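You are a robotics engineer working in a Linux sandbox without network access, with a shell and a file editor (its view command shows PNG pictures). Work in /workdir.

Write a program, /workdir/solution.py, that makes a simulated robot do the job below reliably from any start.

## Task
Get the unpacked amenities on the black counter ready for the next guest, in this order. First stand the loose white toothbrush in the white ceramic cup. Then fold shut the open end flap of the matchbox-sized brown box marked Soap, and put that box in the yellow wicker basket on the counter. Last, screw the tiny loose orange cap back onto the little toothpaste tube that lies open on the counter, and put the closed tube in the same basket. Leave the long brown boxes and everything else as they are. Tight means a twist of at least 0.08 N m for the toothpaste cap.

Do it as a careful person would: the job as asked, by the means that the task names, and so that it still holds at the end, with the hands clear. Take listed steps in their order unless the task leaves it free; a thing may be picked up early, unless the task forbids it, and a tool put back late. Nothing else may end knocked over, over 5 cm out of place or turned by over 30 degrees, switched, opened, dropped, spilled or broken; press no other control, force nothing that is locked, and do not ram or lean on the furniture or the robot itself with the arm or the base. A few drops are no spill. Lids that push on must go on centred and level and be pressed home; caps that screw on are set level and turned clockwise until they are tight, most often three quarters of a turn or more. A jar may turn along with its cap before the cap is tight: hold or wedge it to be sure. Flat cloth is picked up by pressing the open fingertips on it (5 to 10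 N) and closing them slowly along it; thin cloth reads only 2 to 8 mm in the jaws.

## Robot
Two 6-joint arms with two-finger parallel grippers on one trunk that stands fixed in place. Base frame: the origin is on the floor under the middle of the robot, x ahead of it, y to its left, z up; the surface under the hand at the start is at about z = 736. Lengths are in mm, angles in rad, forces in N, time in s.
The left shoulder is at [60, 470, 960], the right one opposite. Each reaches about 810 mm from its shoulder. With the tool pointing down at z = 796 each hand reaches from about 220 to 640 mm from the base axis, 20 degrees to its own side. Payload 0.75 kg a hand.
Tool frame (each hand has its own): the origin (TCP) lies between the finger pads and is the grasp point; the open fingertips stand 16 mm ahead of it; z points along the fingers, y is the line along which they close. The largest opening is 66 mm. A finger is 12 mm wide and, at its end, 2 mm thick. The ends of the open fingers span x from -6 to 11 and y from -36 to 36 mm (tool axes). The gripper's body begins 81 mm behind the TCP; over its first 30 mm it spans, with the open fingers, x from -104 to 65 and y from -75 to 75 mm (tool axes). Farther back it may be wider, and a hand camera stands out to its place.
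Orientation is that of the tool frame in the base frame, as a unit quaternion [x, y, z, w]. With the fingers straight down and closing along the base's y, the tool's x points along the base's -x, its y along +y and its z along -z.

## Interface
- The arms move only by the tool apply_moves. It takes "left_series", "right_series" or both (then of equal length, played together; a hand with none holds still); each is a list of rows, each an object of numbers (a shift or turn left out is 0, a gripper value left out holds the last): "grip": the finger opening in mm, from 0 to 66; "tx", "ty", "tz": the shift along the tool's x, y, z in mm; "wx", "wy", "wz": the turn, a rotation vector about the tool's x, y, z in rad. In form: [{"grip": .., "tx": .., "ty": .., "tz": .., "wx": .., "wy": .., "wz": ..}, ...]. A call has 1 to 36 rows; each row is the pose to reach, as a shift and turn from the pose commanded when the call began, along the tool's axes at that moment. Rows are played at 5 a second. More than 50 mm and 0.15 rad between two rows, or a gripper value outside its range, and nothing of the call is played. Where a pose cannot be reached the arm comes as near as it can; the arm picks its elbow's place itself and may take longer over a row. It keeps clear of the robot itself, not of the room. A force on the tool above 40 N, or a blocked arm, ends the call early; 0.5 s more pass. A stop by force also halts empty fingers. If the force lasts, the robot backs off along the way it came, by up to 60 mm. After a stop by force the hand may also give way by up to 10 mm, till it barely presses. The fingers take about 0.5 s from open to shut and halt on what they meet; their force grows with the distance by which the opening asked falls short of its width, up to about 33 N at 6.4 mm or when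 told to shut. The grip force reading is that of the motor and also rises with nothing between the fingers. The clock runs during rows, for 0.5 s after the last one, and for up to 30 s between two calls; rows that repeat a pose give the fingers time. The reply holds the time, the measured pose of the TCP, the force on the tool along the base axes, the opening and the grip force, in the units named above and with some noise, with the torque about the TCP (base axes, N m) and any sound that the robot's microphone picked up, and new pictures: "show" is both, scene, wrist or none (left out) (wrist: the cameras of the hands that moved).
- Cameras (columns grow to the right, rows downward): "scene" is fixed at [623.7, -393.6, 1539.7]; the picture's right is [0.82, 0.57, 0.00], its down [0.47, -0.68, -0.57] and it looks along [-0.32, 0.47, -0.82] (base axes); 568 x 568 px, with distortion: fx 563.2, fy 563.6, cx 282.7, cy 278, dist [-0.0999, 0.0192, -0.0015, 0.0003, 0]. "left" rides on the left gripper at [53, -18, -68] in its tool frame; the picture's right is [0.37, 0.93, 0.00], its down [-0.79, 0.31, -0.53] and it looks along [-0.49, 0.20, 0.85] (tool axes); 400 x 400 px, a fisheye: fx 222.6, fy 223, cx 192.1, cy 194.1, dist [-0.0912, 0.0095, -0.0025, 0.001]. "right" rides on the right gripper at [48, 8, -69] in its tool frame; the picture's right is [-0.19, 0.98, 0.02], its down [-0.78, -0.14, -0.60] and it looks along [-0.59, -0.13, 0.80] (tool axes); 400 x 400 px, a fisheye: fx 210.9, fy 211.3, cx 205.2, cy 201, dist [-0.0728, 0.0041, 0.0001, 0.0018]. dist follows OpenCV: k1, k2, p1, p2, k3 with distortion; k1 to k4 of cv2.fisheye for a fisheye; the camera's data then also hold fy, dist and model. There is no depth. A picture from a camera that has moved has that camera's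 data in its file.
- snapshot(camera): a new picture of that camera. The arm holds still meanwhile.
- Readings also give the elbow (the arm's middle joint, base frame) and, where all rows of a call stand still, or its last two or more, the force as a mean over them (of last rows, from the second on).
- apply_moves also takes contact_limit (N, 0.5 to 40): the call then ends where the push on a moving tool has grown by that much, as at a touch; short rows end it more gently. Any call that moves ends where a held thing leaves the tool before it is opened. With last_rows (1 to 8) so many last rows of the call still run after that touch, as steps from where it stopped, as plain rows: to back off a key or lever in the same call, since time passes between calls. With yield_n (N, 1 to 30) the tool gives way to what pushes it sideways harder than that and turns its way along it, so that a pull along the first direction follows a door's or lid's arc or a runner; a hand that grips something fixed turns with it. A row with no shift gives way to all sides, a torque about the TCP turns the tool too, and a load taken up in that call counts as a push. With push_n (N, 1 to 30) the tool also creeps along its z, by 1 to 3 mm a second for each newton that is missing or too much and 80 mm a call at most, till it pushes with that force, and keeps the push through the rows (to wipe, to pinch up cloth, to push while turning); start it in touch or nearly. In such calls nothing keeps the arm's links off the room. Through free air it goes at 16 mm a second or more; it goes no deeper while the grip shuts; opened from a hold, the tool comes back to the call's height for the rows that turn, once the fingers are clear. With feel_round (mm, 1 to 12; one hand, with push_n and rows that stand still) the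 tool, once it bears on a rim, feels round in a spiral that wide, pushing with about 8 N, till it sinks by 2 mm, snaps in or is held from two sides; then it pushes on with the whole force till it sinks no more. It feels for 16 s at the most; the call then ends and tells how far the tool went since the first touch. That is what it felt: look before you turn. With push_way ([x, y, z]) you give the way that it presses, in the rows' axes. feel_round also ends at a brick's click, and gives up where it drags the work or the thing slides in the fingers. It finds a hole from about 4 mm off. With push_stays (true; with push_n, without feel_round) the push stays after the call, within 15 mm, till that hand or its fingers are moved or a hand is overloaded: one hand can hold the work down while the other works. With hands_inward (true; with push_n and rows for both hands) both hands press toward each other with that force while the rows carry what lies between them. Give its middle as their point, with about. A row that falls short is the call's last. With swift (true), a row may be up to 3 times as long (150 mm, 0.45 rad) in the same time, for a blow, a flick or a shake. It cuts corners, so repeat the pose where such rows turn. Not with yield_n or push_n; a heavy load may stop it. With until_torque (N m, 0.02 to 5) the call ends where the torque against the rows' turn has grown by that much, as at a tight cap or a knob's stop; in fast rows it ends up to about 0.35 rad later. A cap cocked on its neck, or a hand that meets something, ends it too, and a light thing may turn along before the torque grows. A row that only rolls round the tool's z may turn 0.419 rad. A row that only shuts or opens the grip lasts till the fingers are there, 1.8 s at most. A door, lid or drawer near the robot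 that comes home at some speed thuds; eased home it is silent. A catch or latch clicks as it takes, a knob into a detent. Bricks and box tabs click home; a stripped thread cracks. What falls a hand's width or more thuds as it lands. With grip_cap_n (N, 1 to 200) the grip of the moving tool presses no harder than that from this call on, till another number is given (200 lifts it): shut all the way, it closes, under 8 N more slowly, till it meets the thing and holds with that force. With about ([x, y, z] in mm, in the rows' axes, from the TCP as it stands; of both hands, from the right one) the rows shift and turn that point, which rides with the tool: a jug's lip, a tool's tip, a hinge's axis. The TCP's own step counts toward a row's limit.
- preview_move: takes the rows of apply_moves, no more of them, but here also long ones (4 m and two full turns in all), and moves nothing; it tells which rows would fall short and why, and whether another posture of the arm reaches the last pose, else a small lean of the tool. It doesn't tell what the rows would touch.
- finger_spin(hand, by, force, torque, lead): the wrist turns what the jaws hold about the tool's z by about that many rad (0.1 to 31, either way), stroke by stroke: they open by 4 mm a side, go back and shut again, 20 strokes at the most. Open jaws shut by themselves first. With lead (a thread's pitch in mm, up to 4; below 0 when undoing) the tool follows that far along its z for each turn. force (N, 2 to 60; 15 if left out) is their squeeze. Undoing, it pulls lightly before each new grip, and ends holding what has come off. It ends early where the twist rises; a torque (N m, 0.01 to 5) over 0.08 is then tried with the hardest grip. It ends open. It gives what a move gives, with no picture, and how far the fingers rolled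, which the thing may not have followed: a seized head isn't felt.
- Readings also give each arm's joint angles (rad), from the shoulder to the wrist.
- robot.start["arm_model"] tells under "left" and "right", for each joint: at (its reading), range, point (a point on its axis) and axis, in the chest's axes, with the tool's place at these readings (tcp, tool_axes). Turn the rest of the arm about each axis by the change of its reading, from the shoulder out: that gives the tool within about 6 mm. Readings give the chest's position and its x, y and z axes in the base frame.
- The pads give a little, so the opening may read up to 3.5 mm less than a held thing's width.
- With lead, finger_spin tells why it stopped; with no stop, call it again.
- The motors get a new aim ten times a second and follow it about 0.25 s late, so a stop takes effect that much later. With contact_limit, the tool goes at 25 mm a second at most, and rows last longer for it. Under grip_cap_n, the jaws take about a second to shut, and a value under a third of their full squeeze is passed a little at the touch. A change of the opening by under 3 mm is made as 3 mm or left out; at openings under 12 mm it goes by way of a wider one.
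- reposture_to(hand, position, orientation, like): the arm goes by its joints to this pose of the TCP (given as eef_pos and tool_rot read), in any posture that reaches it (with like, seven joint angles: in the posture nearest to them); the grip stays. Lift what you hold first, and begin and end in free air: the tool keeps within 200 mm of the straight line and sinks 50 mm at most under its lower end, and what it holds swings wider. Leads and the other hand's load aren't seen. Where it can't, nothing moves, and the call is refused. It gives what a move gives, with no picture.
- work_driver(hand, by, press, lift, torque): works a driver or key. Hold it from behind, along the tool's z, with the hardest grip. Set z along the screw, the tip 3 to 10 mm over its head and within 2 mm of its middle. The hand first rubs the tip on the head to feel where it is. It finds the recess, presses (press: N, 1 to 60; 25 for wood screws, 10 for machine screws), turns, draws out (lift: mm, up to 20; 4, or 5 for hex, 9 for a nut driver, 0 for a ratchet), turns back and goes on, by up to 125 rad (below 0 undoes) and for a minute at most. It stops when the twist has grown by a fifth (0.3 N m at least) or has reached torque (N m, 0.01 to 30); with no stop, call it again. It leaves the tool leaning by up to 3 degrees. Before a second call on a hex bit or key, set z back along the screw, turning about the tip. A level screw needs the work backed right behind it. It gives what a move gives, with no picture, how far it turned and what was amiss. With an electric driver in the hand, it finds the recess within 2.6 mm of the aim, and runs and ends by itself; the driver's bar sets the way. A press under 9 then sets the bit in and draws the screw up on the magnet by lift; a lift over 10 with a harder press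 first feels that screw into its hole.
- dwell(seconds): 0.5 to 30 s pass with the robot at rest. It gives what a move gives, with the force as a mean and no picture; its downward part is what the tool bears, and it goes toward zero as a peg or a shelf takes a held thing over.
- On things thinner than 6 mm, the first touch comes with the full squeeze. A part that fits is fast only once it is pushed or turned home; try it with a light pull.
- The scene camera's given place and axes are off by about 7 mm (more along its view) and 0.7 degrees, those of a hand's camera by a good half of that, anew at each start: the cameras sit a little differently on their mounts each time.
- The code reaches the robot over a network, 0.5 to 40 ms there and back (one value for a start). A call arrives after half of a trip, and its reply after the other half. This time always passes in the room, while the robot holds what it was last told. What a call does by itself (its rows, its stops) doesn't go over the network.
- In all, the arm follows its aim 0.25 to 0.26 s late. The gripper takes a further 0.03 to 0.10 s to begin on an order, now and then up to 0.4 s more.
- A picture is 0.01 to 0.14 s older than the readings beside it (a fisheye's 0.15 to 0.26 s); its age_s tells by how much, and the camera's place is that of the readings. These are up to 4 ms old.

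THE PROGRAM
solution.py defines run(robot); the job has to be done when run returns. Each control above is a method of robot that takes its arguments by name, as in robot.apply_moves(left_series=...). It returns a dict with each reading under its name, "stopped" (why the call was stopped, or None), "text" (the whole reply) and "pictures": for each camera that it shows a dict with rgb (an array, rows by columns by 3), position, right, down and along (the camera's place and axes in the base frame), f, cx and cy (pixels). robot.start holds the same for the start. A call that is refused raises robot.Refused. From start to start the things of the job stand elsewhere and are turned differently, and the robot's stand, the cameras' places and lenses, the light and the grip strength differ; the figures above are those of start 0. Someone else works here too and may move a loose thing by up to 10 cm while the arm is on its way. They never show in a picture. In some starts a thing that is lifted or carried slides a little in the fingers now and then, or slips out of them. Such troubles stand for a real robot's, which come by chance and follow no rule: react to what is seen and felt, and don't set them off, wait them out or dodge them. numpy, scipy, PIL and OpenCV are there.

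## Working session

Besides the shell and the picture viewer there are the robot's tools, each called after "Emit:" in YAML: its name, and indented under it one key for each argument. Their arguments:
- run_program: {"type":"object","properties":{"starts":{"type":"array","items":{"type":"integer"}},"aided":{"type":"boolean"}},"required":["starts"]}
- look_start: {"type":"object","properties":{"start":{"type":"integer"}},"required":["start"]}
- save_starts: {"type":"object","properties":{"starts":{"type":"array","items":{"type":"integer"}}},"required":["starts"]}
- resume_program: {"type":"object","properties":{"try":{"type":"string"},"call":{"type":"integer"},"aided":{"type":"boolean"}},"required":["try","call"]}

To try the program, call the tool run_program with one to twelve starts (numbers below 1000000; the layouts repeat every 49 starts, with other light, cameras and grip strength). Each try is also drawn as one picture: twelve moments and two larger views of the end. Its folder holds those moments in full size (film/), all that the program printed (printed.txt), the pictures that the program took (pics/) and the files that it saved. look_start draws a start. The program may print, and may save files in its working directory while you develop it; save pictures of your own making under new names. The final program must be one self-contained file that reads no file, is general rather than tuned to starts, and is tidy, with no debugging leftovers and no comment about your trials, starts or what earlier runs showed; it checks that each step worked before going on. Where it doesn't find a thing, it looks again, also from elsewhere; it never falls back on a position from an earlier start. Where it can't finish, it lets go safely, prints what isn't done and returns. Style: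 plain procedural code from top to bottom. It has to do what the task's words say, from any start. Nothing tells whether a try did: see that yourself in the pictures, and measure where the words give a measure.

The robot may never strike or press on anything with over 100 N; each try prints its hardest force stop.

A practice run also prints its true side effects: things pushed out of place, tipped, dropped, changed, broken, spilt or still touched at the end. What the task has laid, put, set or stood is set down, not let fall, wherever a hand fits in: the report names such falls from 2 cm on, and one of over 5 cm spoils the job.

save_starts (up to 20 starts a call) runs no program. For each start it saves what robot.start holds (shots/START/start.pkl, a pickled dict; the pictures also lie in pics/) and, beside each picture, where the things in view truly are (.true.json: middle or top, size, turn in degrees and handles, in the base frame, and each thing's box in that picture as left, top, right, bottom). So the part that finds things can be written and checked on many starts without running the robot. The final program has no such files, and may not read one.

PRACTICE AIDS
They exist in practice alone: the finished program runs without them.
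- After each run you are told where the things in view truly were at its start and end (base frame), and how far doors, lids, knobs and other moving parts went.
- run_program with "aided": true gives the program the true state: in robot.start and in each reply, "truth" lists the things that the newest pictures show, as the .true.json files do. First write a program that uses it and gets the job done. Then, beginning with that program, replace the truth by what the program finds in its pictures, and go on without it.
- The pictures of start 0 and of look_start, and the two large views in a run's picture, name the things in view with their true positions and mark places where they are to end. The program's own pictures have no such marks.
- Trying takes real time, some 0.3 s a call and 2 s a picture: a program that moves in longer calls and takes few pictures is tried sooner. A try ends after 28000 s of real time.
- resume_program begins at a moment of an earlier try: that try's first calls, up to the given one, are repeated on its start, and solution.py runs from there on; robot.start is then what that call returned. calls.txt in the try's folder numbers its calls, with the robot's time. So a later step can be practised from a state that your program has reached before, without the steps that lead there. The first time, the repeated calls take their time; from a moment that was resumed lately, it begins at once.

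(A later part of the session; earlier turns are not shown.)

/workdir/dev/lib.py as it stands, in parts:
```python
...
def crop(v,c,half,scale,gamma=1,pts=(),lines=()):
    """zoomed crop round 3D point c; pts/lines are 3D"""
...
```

View /workdir/runs/067_start30073/film.png

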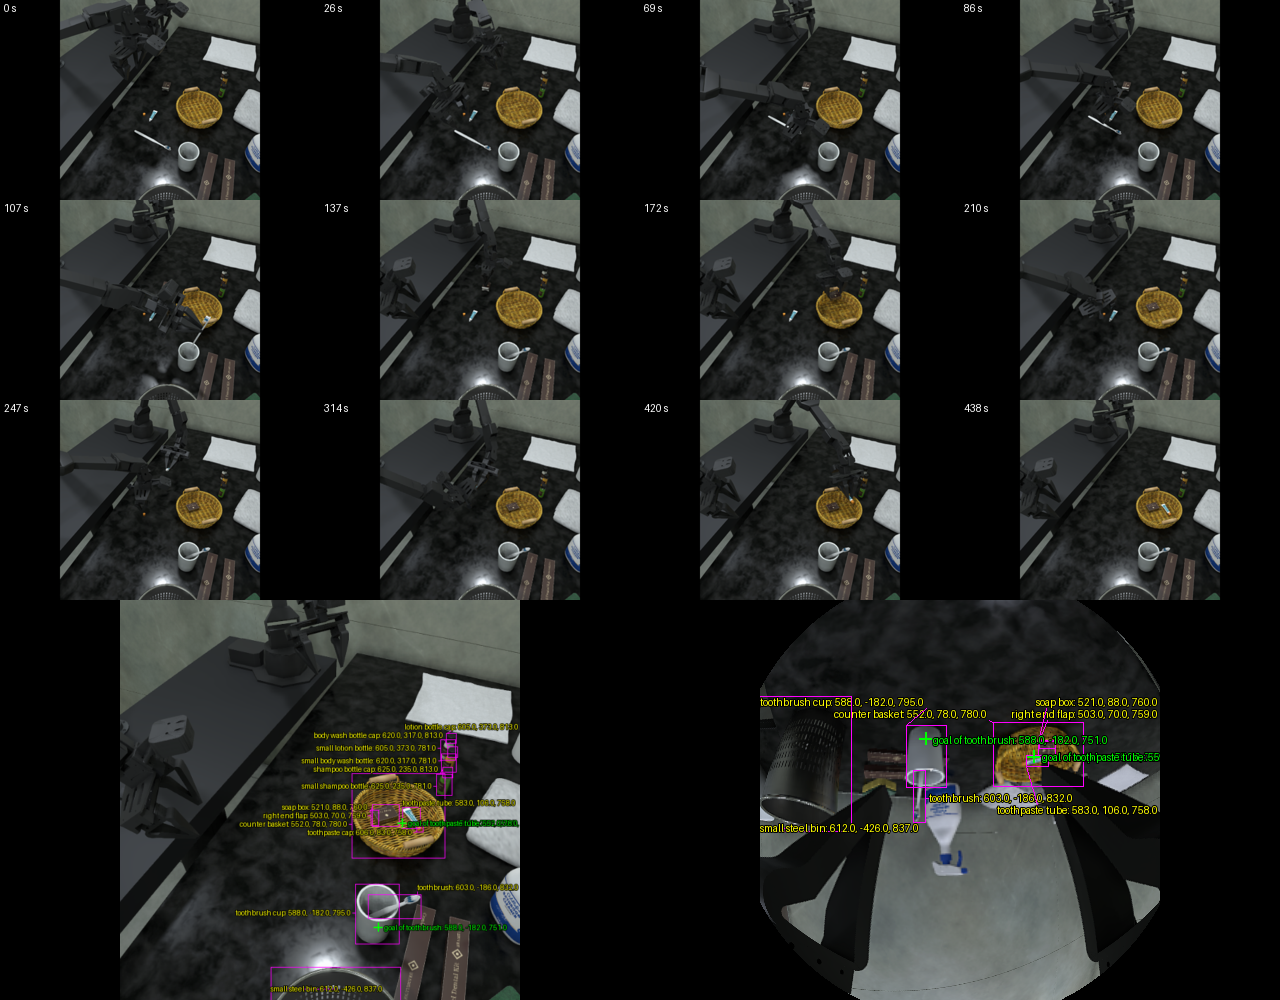

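View /workdir/runs/067_start141/film.png

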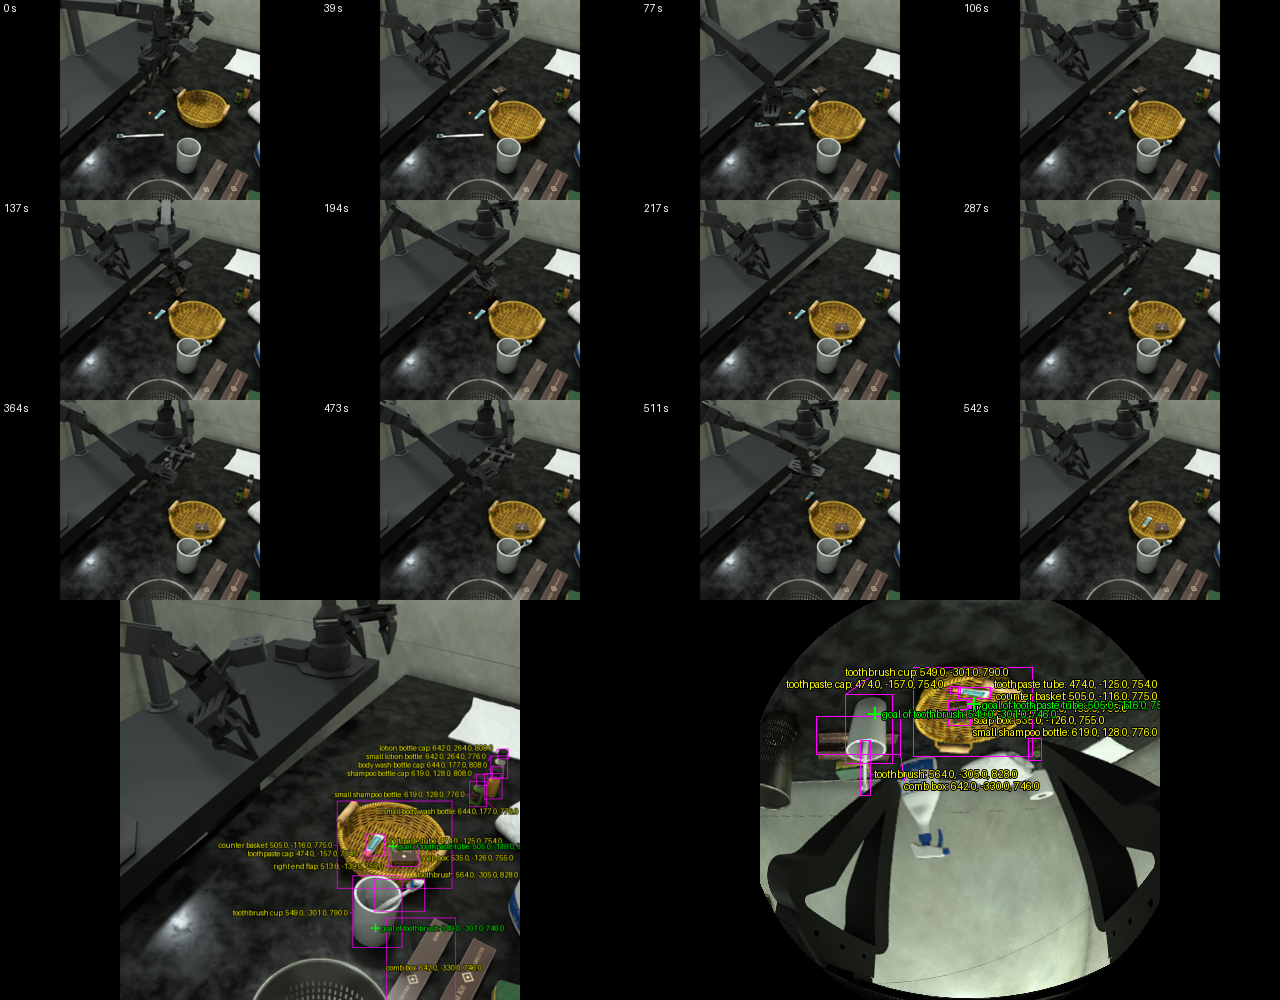

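```bash
cd /workdir && ls runs/067_start141/film; for s in 30073 90057 110051 141; do echo "== $s"; ls runs/067_start$s/pics | grep scene.png | tr '\n' ' '; echo; done; sed -n 1,50p runs/067_start30073/calls.txt | cut -c1-160
```

```text
00_0s.png
01_39s.png
02_77s.png
03_106s.png
04_137s.png
05_194s.png
06_217s.png
07_287s.png
08_364s.png
09_473s.png
10_511s.png
11_542s.png
== 30073
000_scene.png 017_scene.png 018_scene.png 021_scene.png 023_scene.png 030_scene.png 033_scene.png 046_scene.png 054_scene.png 055_scene.png 057_scene.png 072_scene.png 084_scene.png 091_scene.png 092_scene.png 103_scene.png 106_scene.png 117_scene.png 231_scene.png 238_scene.png 
== 90057
000_scene.png 017_scene.png 018_scene.png 021_scene.png 023_scene.png 031_scene.png 034_scene.png 048_scene.png 057_scene.png 060_scene.png 061_scene.png 063_scene.png 078_scene.png 098_scene.png 108_scene.png 116_scene.png 117_scene.png 127_scene.png 129_scene.png 147_scene.png 158_scene.png 280_scene.png 289_scene.png 295_scene.png 
== 110051
000_scene.png 017_scene.png 018_scene.png 021_scene.png 023_scene.png 031_scene.png 034_scene.png 048_scene.png 056_scene.png 057_scene.png 059_scene.png 074_scene.png 086_scene.png 093_scene.png 094_scene.png 105_scene.png 108_scene.png 119_scene.png 214_scene.png 221_scene.png 
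== 141
000_scene.png 017_scene.png 018_scene.png 020_scene.png 033_scene.png 043_scene.png 047_scene.png 048_scene.png 050_scene.png 065_scene.png 084_scene.png 094_scene.png 101_scene.png 102_scene.png 113_scene.png 116_scene.png 134_scene.png 145_scene.png 273_scene.png 282_scene.png 288_scene.png 
1 4.2 s apply_moves
2 7.6 s apply_moves
3 10.3 s apply_moves
4 13.3 s apply_moves
5 16.3 s apply_moves
6 19.2 s apply_moves
7 23.0 s apply_moves
8 26.2 s apply_moves
9 31.0 s apply_moves
10 32.7 s apply_moves
11 36.5 s apply_moves
12 39.3 s apply_moves
13 59.2 s apply_moves
14 64.5 s apply_moves
15 65.2 s apply_moves
16 67.8 s apply_moves
17 68.6 s apply_moves
18 70.3 s apply_moves
19 73.3 s apply_moves
20 74.4 s apply_moves
21 77.7 s apply_moves
22 79.3 s apply_moves
23 80.0 s apply_moves
24 85.6 s apply_moves
25 86.3 s apply_moves
26 89.0 s apply_moves
27 91.0 s apply_moves
28 92.8 s apply_moves
29 94.5 s apply_moves
30 96.0 s apply_moves
31 97.4 s apply_moves
32 99.9 s apply_moves
33 104.6 s apply_moves
34 106.7 s apply_moves
35 107.5 s apply_moves
36 111.1 s apply_moves
37 113.2 s apply_moves
38 114.8 s apply_moves
39 118.5 s apply_moves
40 122.9 s apply_moves
41 123.6 s apply_moves
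42 124.5 s apply_moves
43 128.6 s apply_moves
44 129.3 s apply_moves
45 131.4 s apply_moves
46 133.0 s apply_moves
47 134.9 s apply_moves
48 136.7 s apply_moves
49 138.2 s apply_moves
50 139.8 s apply_moves
```

```bash
cd /workdir && python3 - <<'E'
from PIL import Image, ImageDraw
import glob
S=[30073,90057,110051]
N=['000','017','018','021','023']
im=Image.new('RGB',(5*340,3*340))
for r,s in enumerate(S):
    for c,n in enumerate(N):
        p=Image.open(f'runs/067_start{s}/pics/{n}_scene.png').convert('RGB').crop((110,160,450,500))
        ImageDraw.Draw(p).text((4,4),f'{s} call {n}',fill=(255,255,0))
        im.paste(p,(c*340,r*340))
im.save('/tmp/retries.png')
D=sorted(glob.glob('runs/066_*')+glob.glob('runs/067_*'))
im=Image.new('RGB',(5*360,3*420))
for i,d in enumerate(D):
    f=sorted(glob.glob(d+'/film/*.png'))[-1]
    p=Image.open(f).convert('RGB'); k=p.size[0]/568
    p=p.crop(tuple(int(v*k) for v in (250,200,530,526))).resize((360,420),Image.LANCZOS)
    ImageDraw.Draw(p).text((4,4),d[5:],fill=(255,255,0))
    im.paste(p,(i%5*360,i//5*420))
im.save('/tmp/ends.png')
E
for d in runs/066_* runs/067_*; do cmp -s $d/solution.py solution.py && echo -n "same " || echo -n "DIFF "; done
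```

```text
same same same same same same same same same same same same same 
```

View /tmp/retries.png

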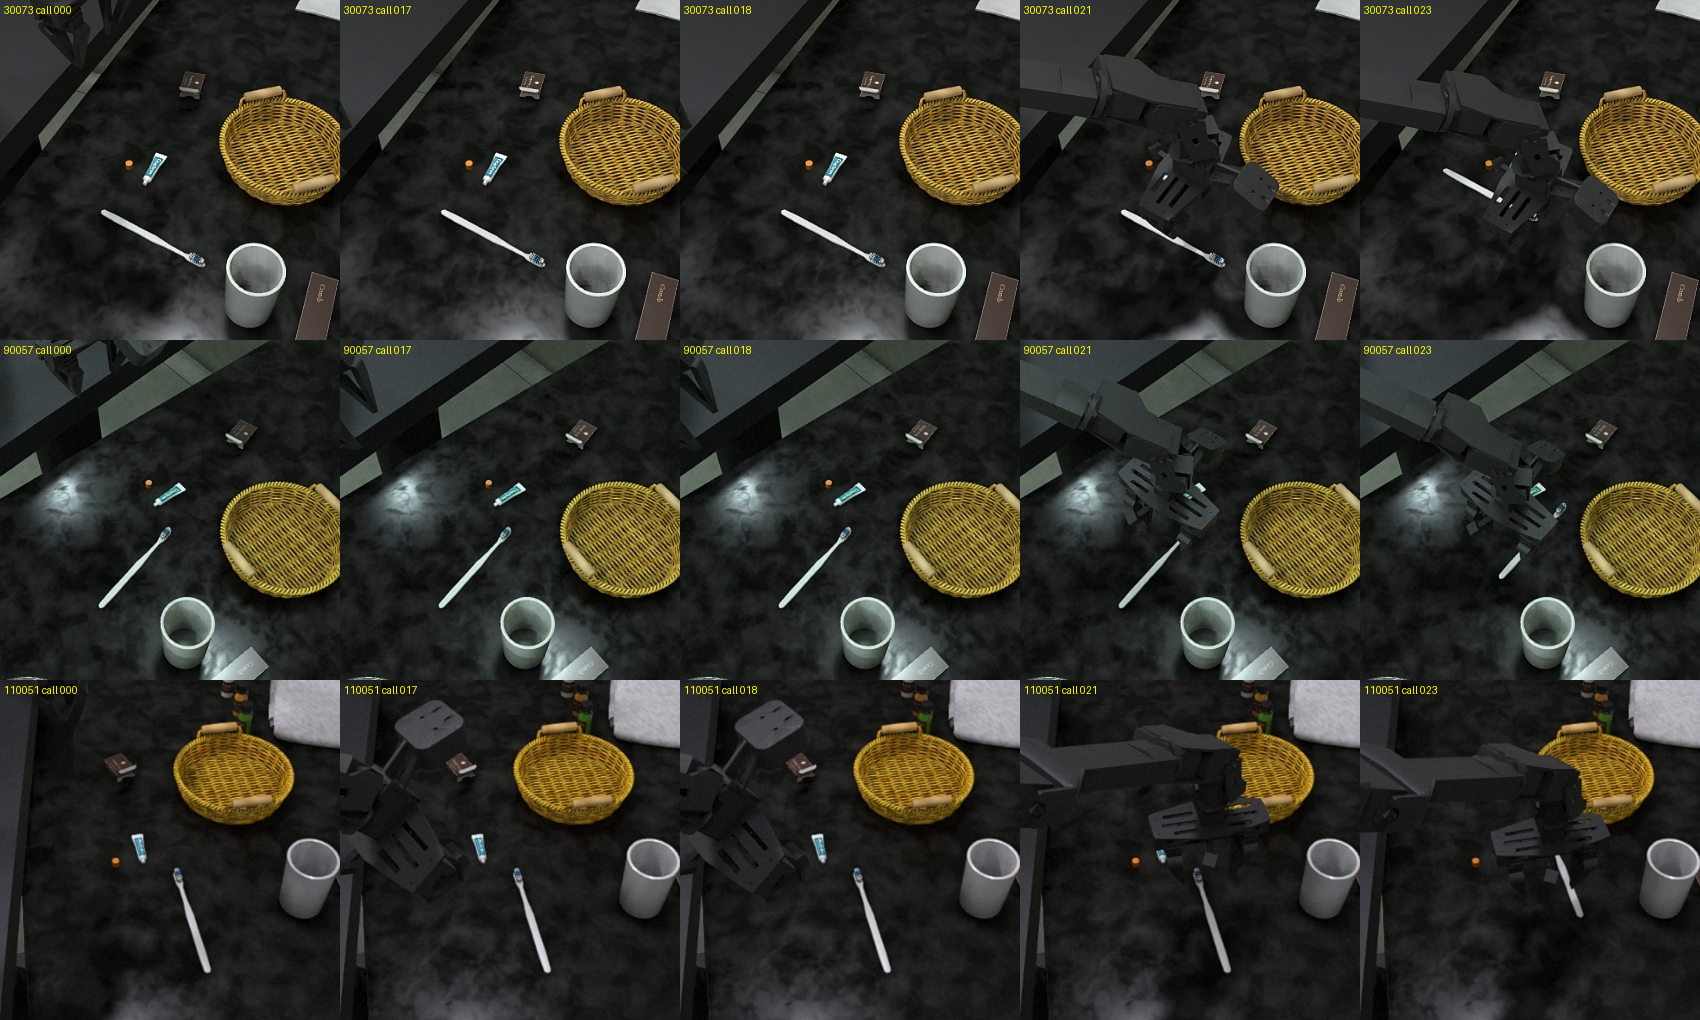

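View /tmp/ends.png

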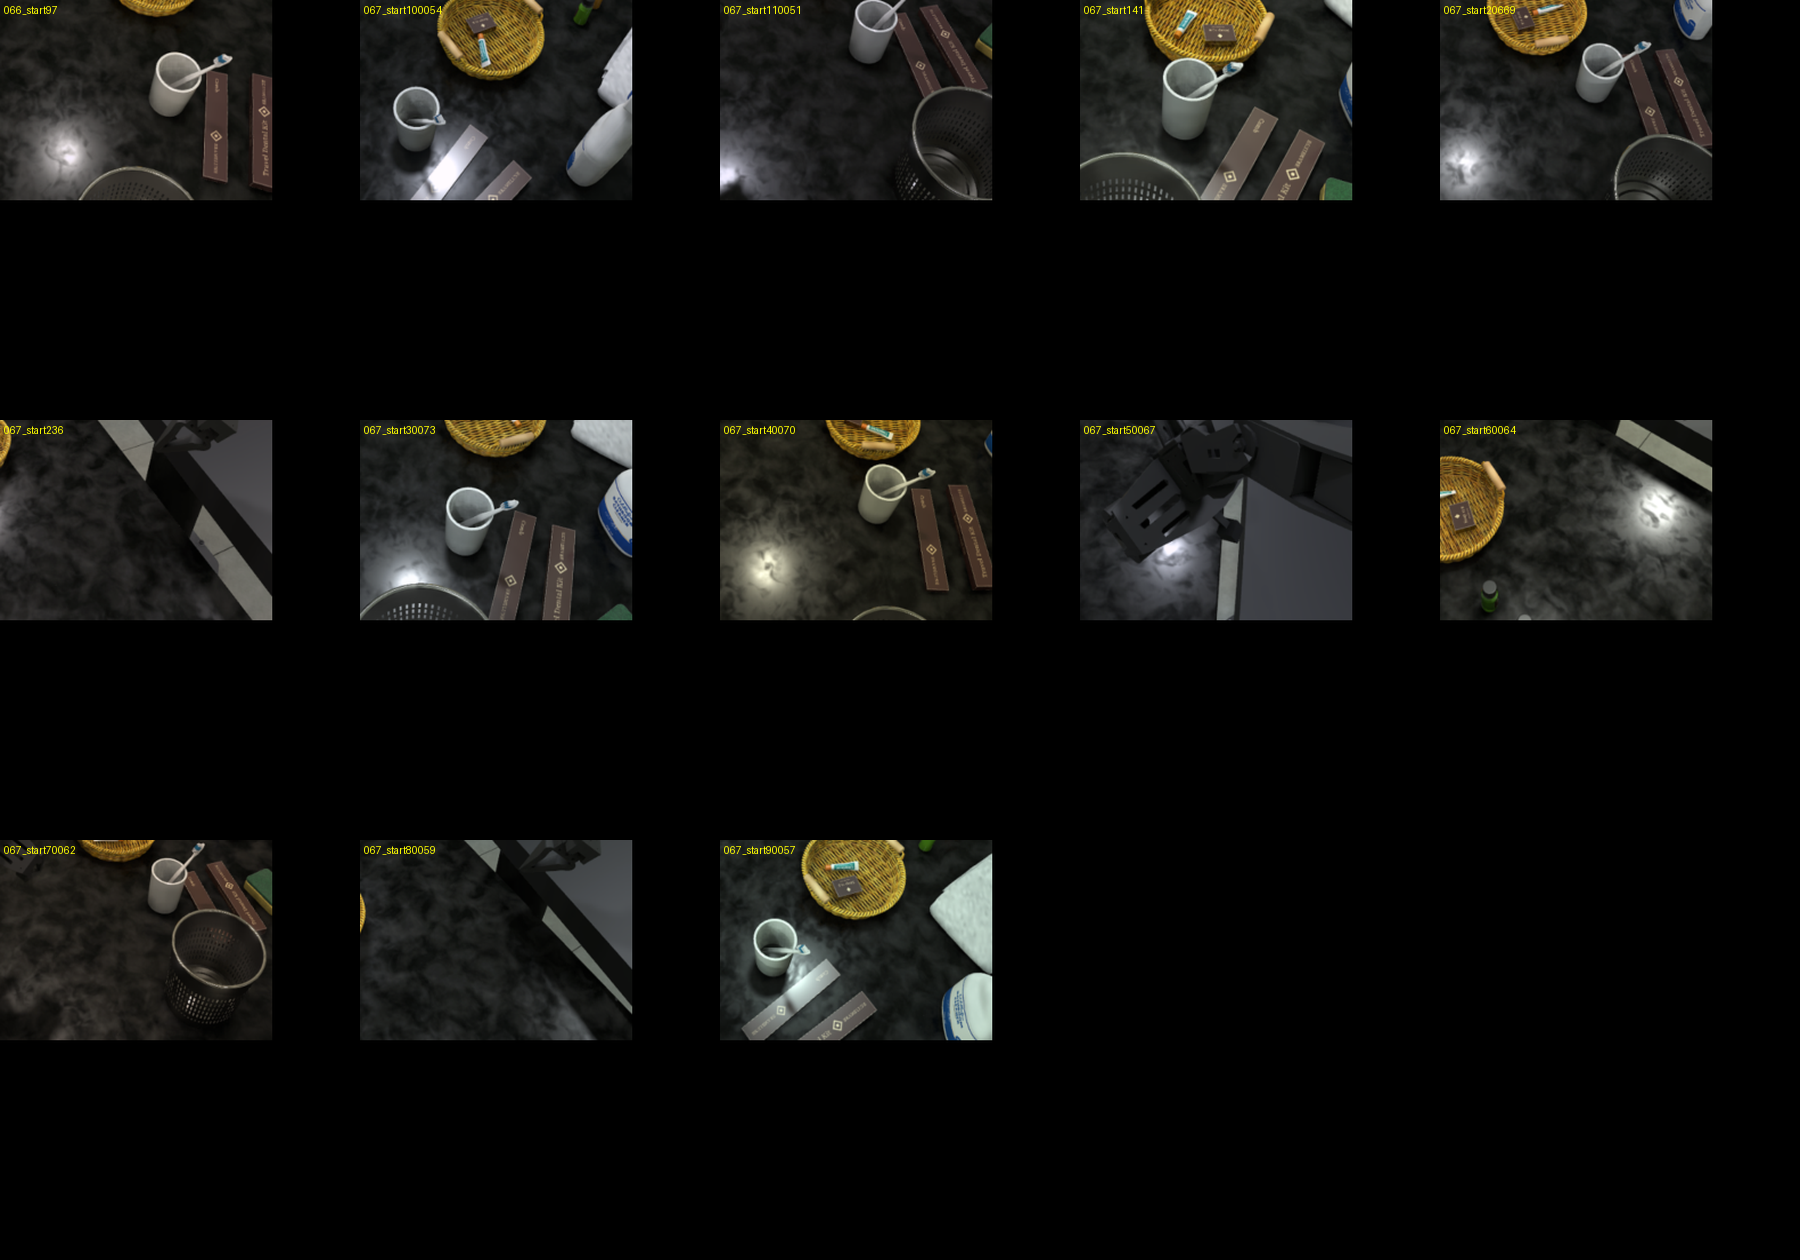

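```bash
cd /workdir && python3 - <<'E'
from PIL import Image, ImageDraw
import glob
D=sorted(glob.glob('runs/066_*')+glob.glob('runs/067_*'))
im=Image.new('RGB',(4*480,4*480))
for i,d in enumerate(D):
    f=sorted(glob.glob(d+'/pics/*_scene.png'))[-1]
    p=Image.open(f).convert('RGB').resize((480,480),Image.LANCZOS)
    ImageDraw.Draw(p).text((4,4),d[5:],fill=(255,255,0))
    im.paste(p,(i%4*480,i//4*480))
im.save('/tmp/ends_whole.png')
E
```

```text
(no output)
```

View /tmp/ends_whole.png

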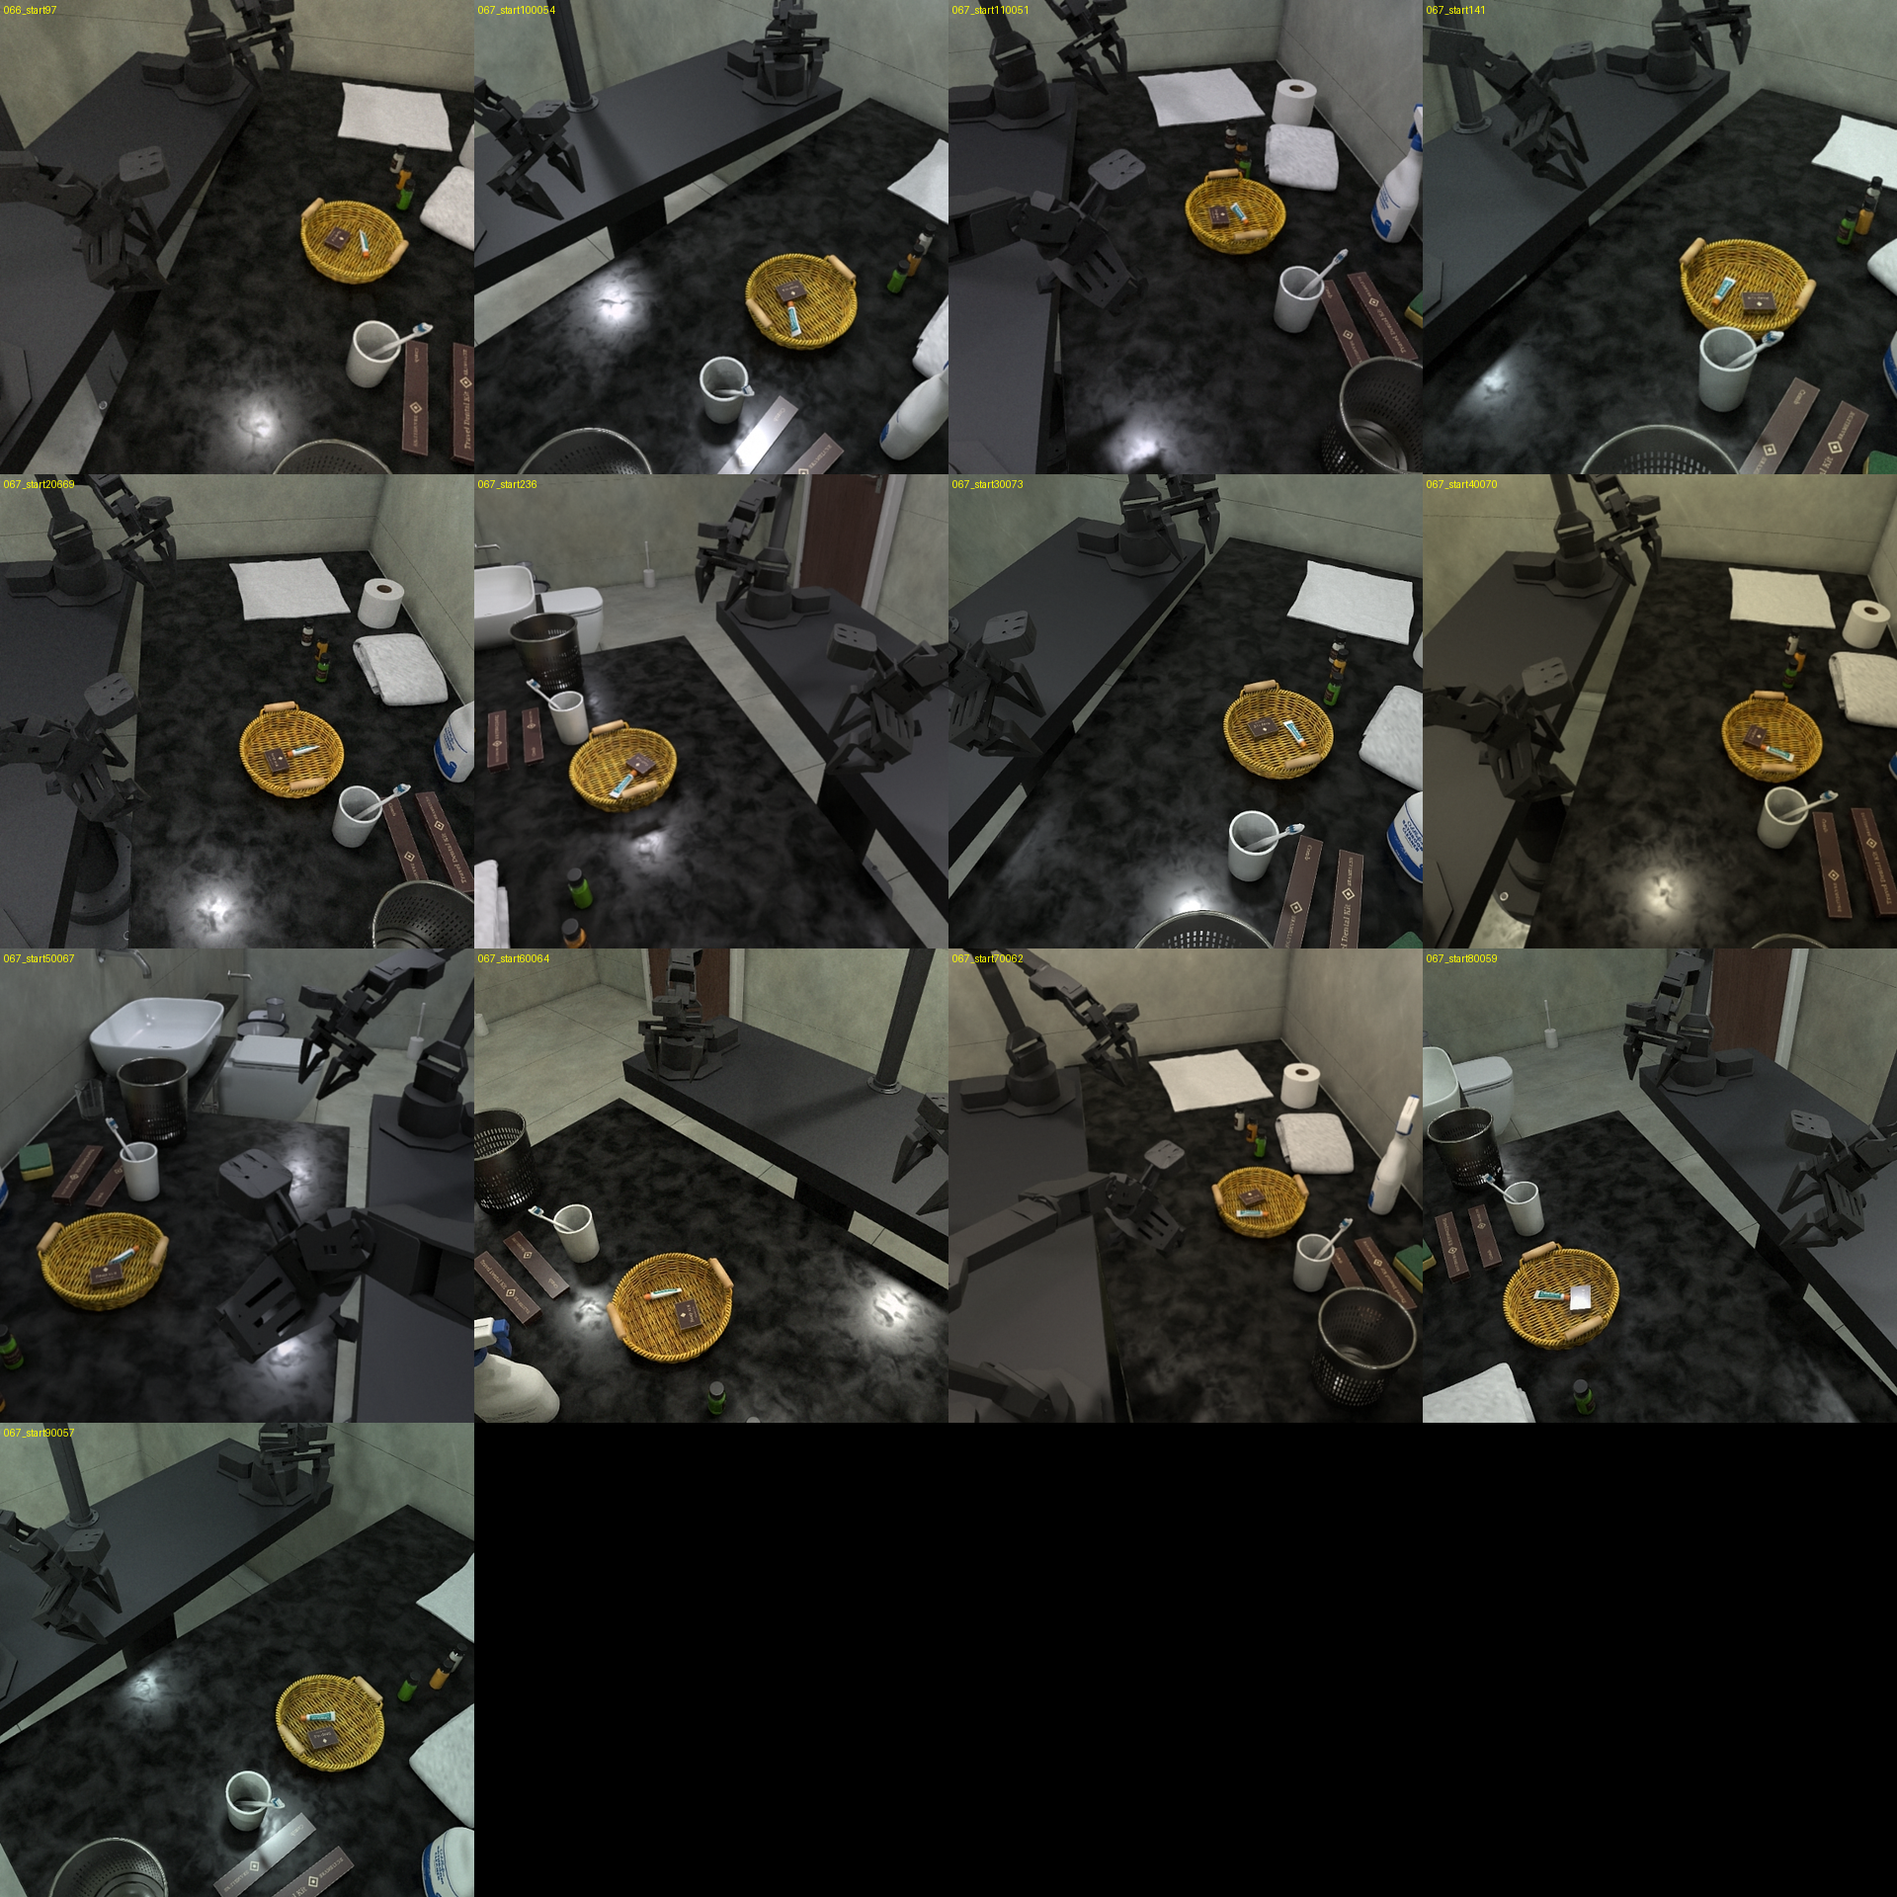

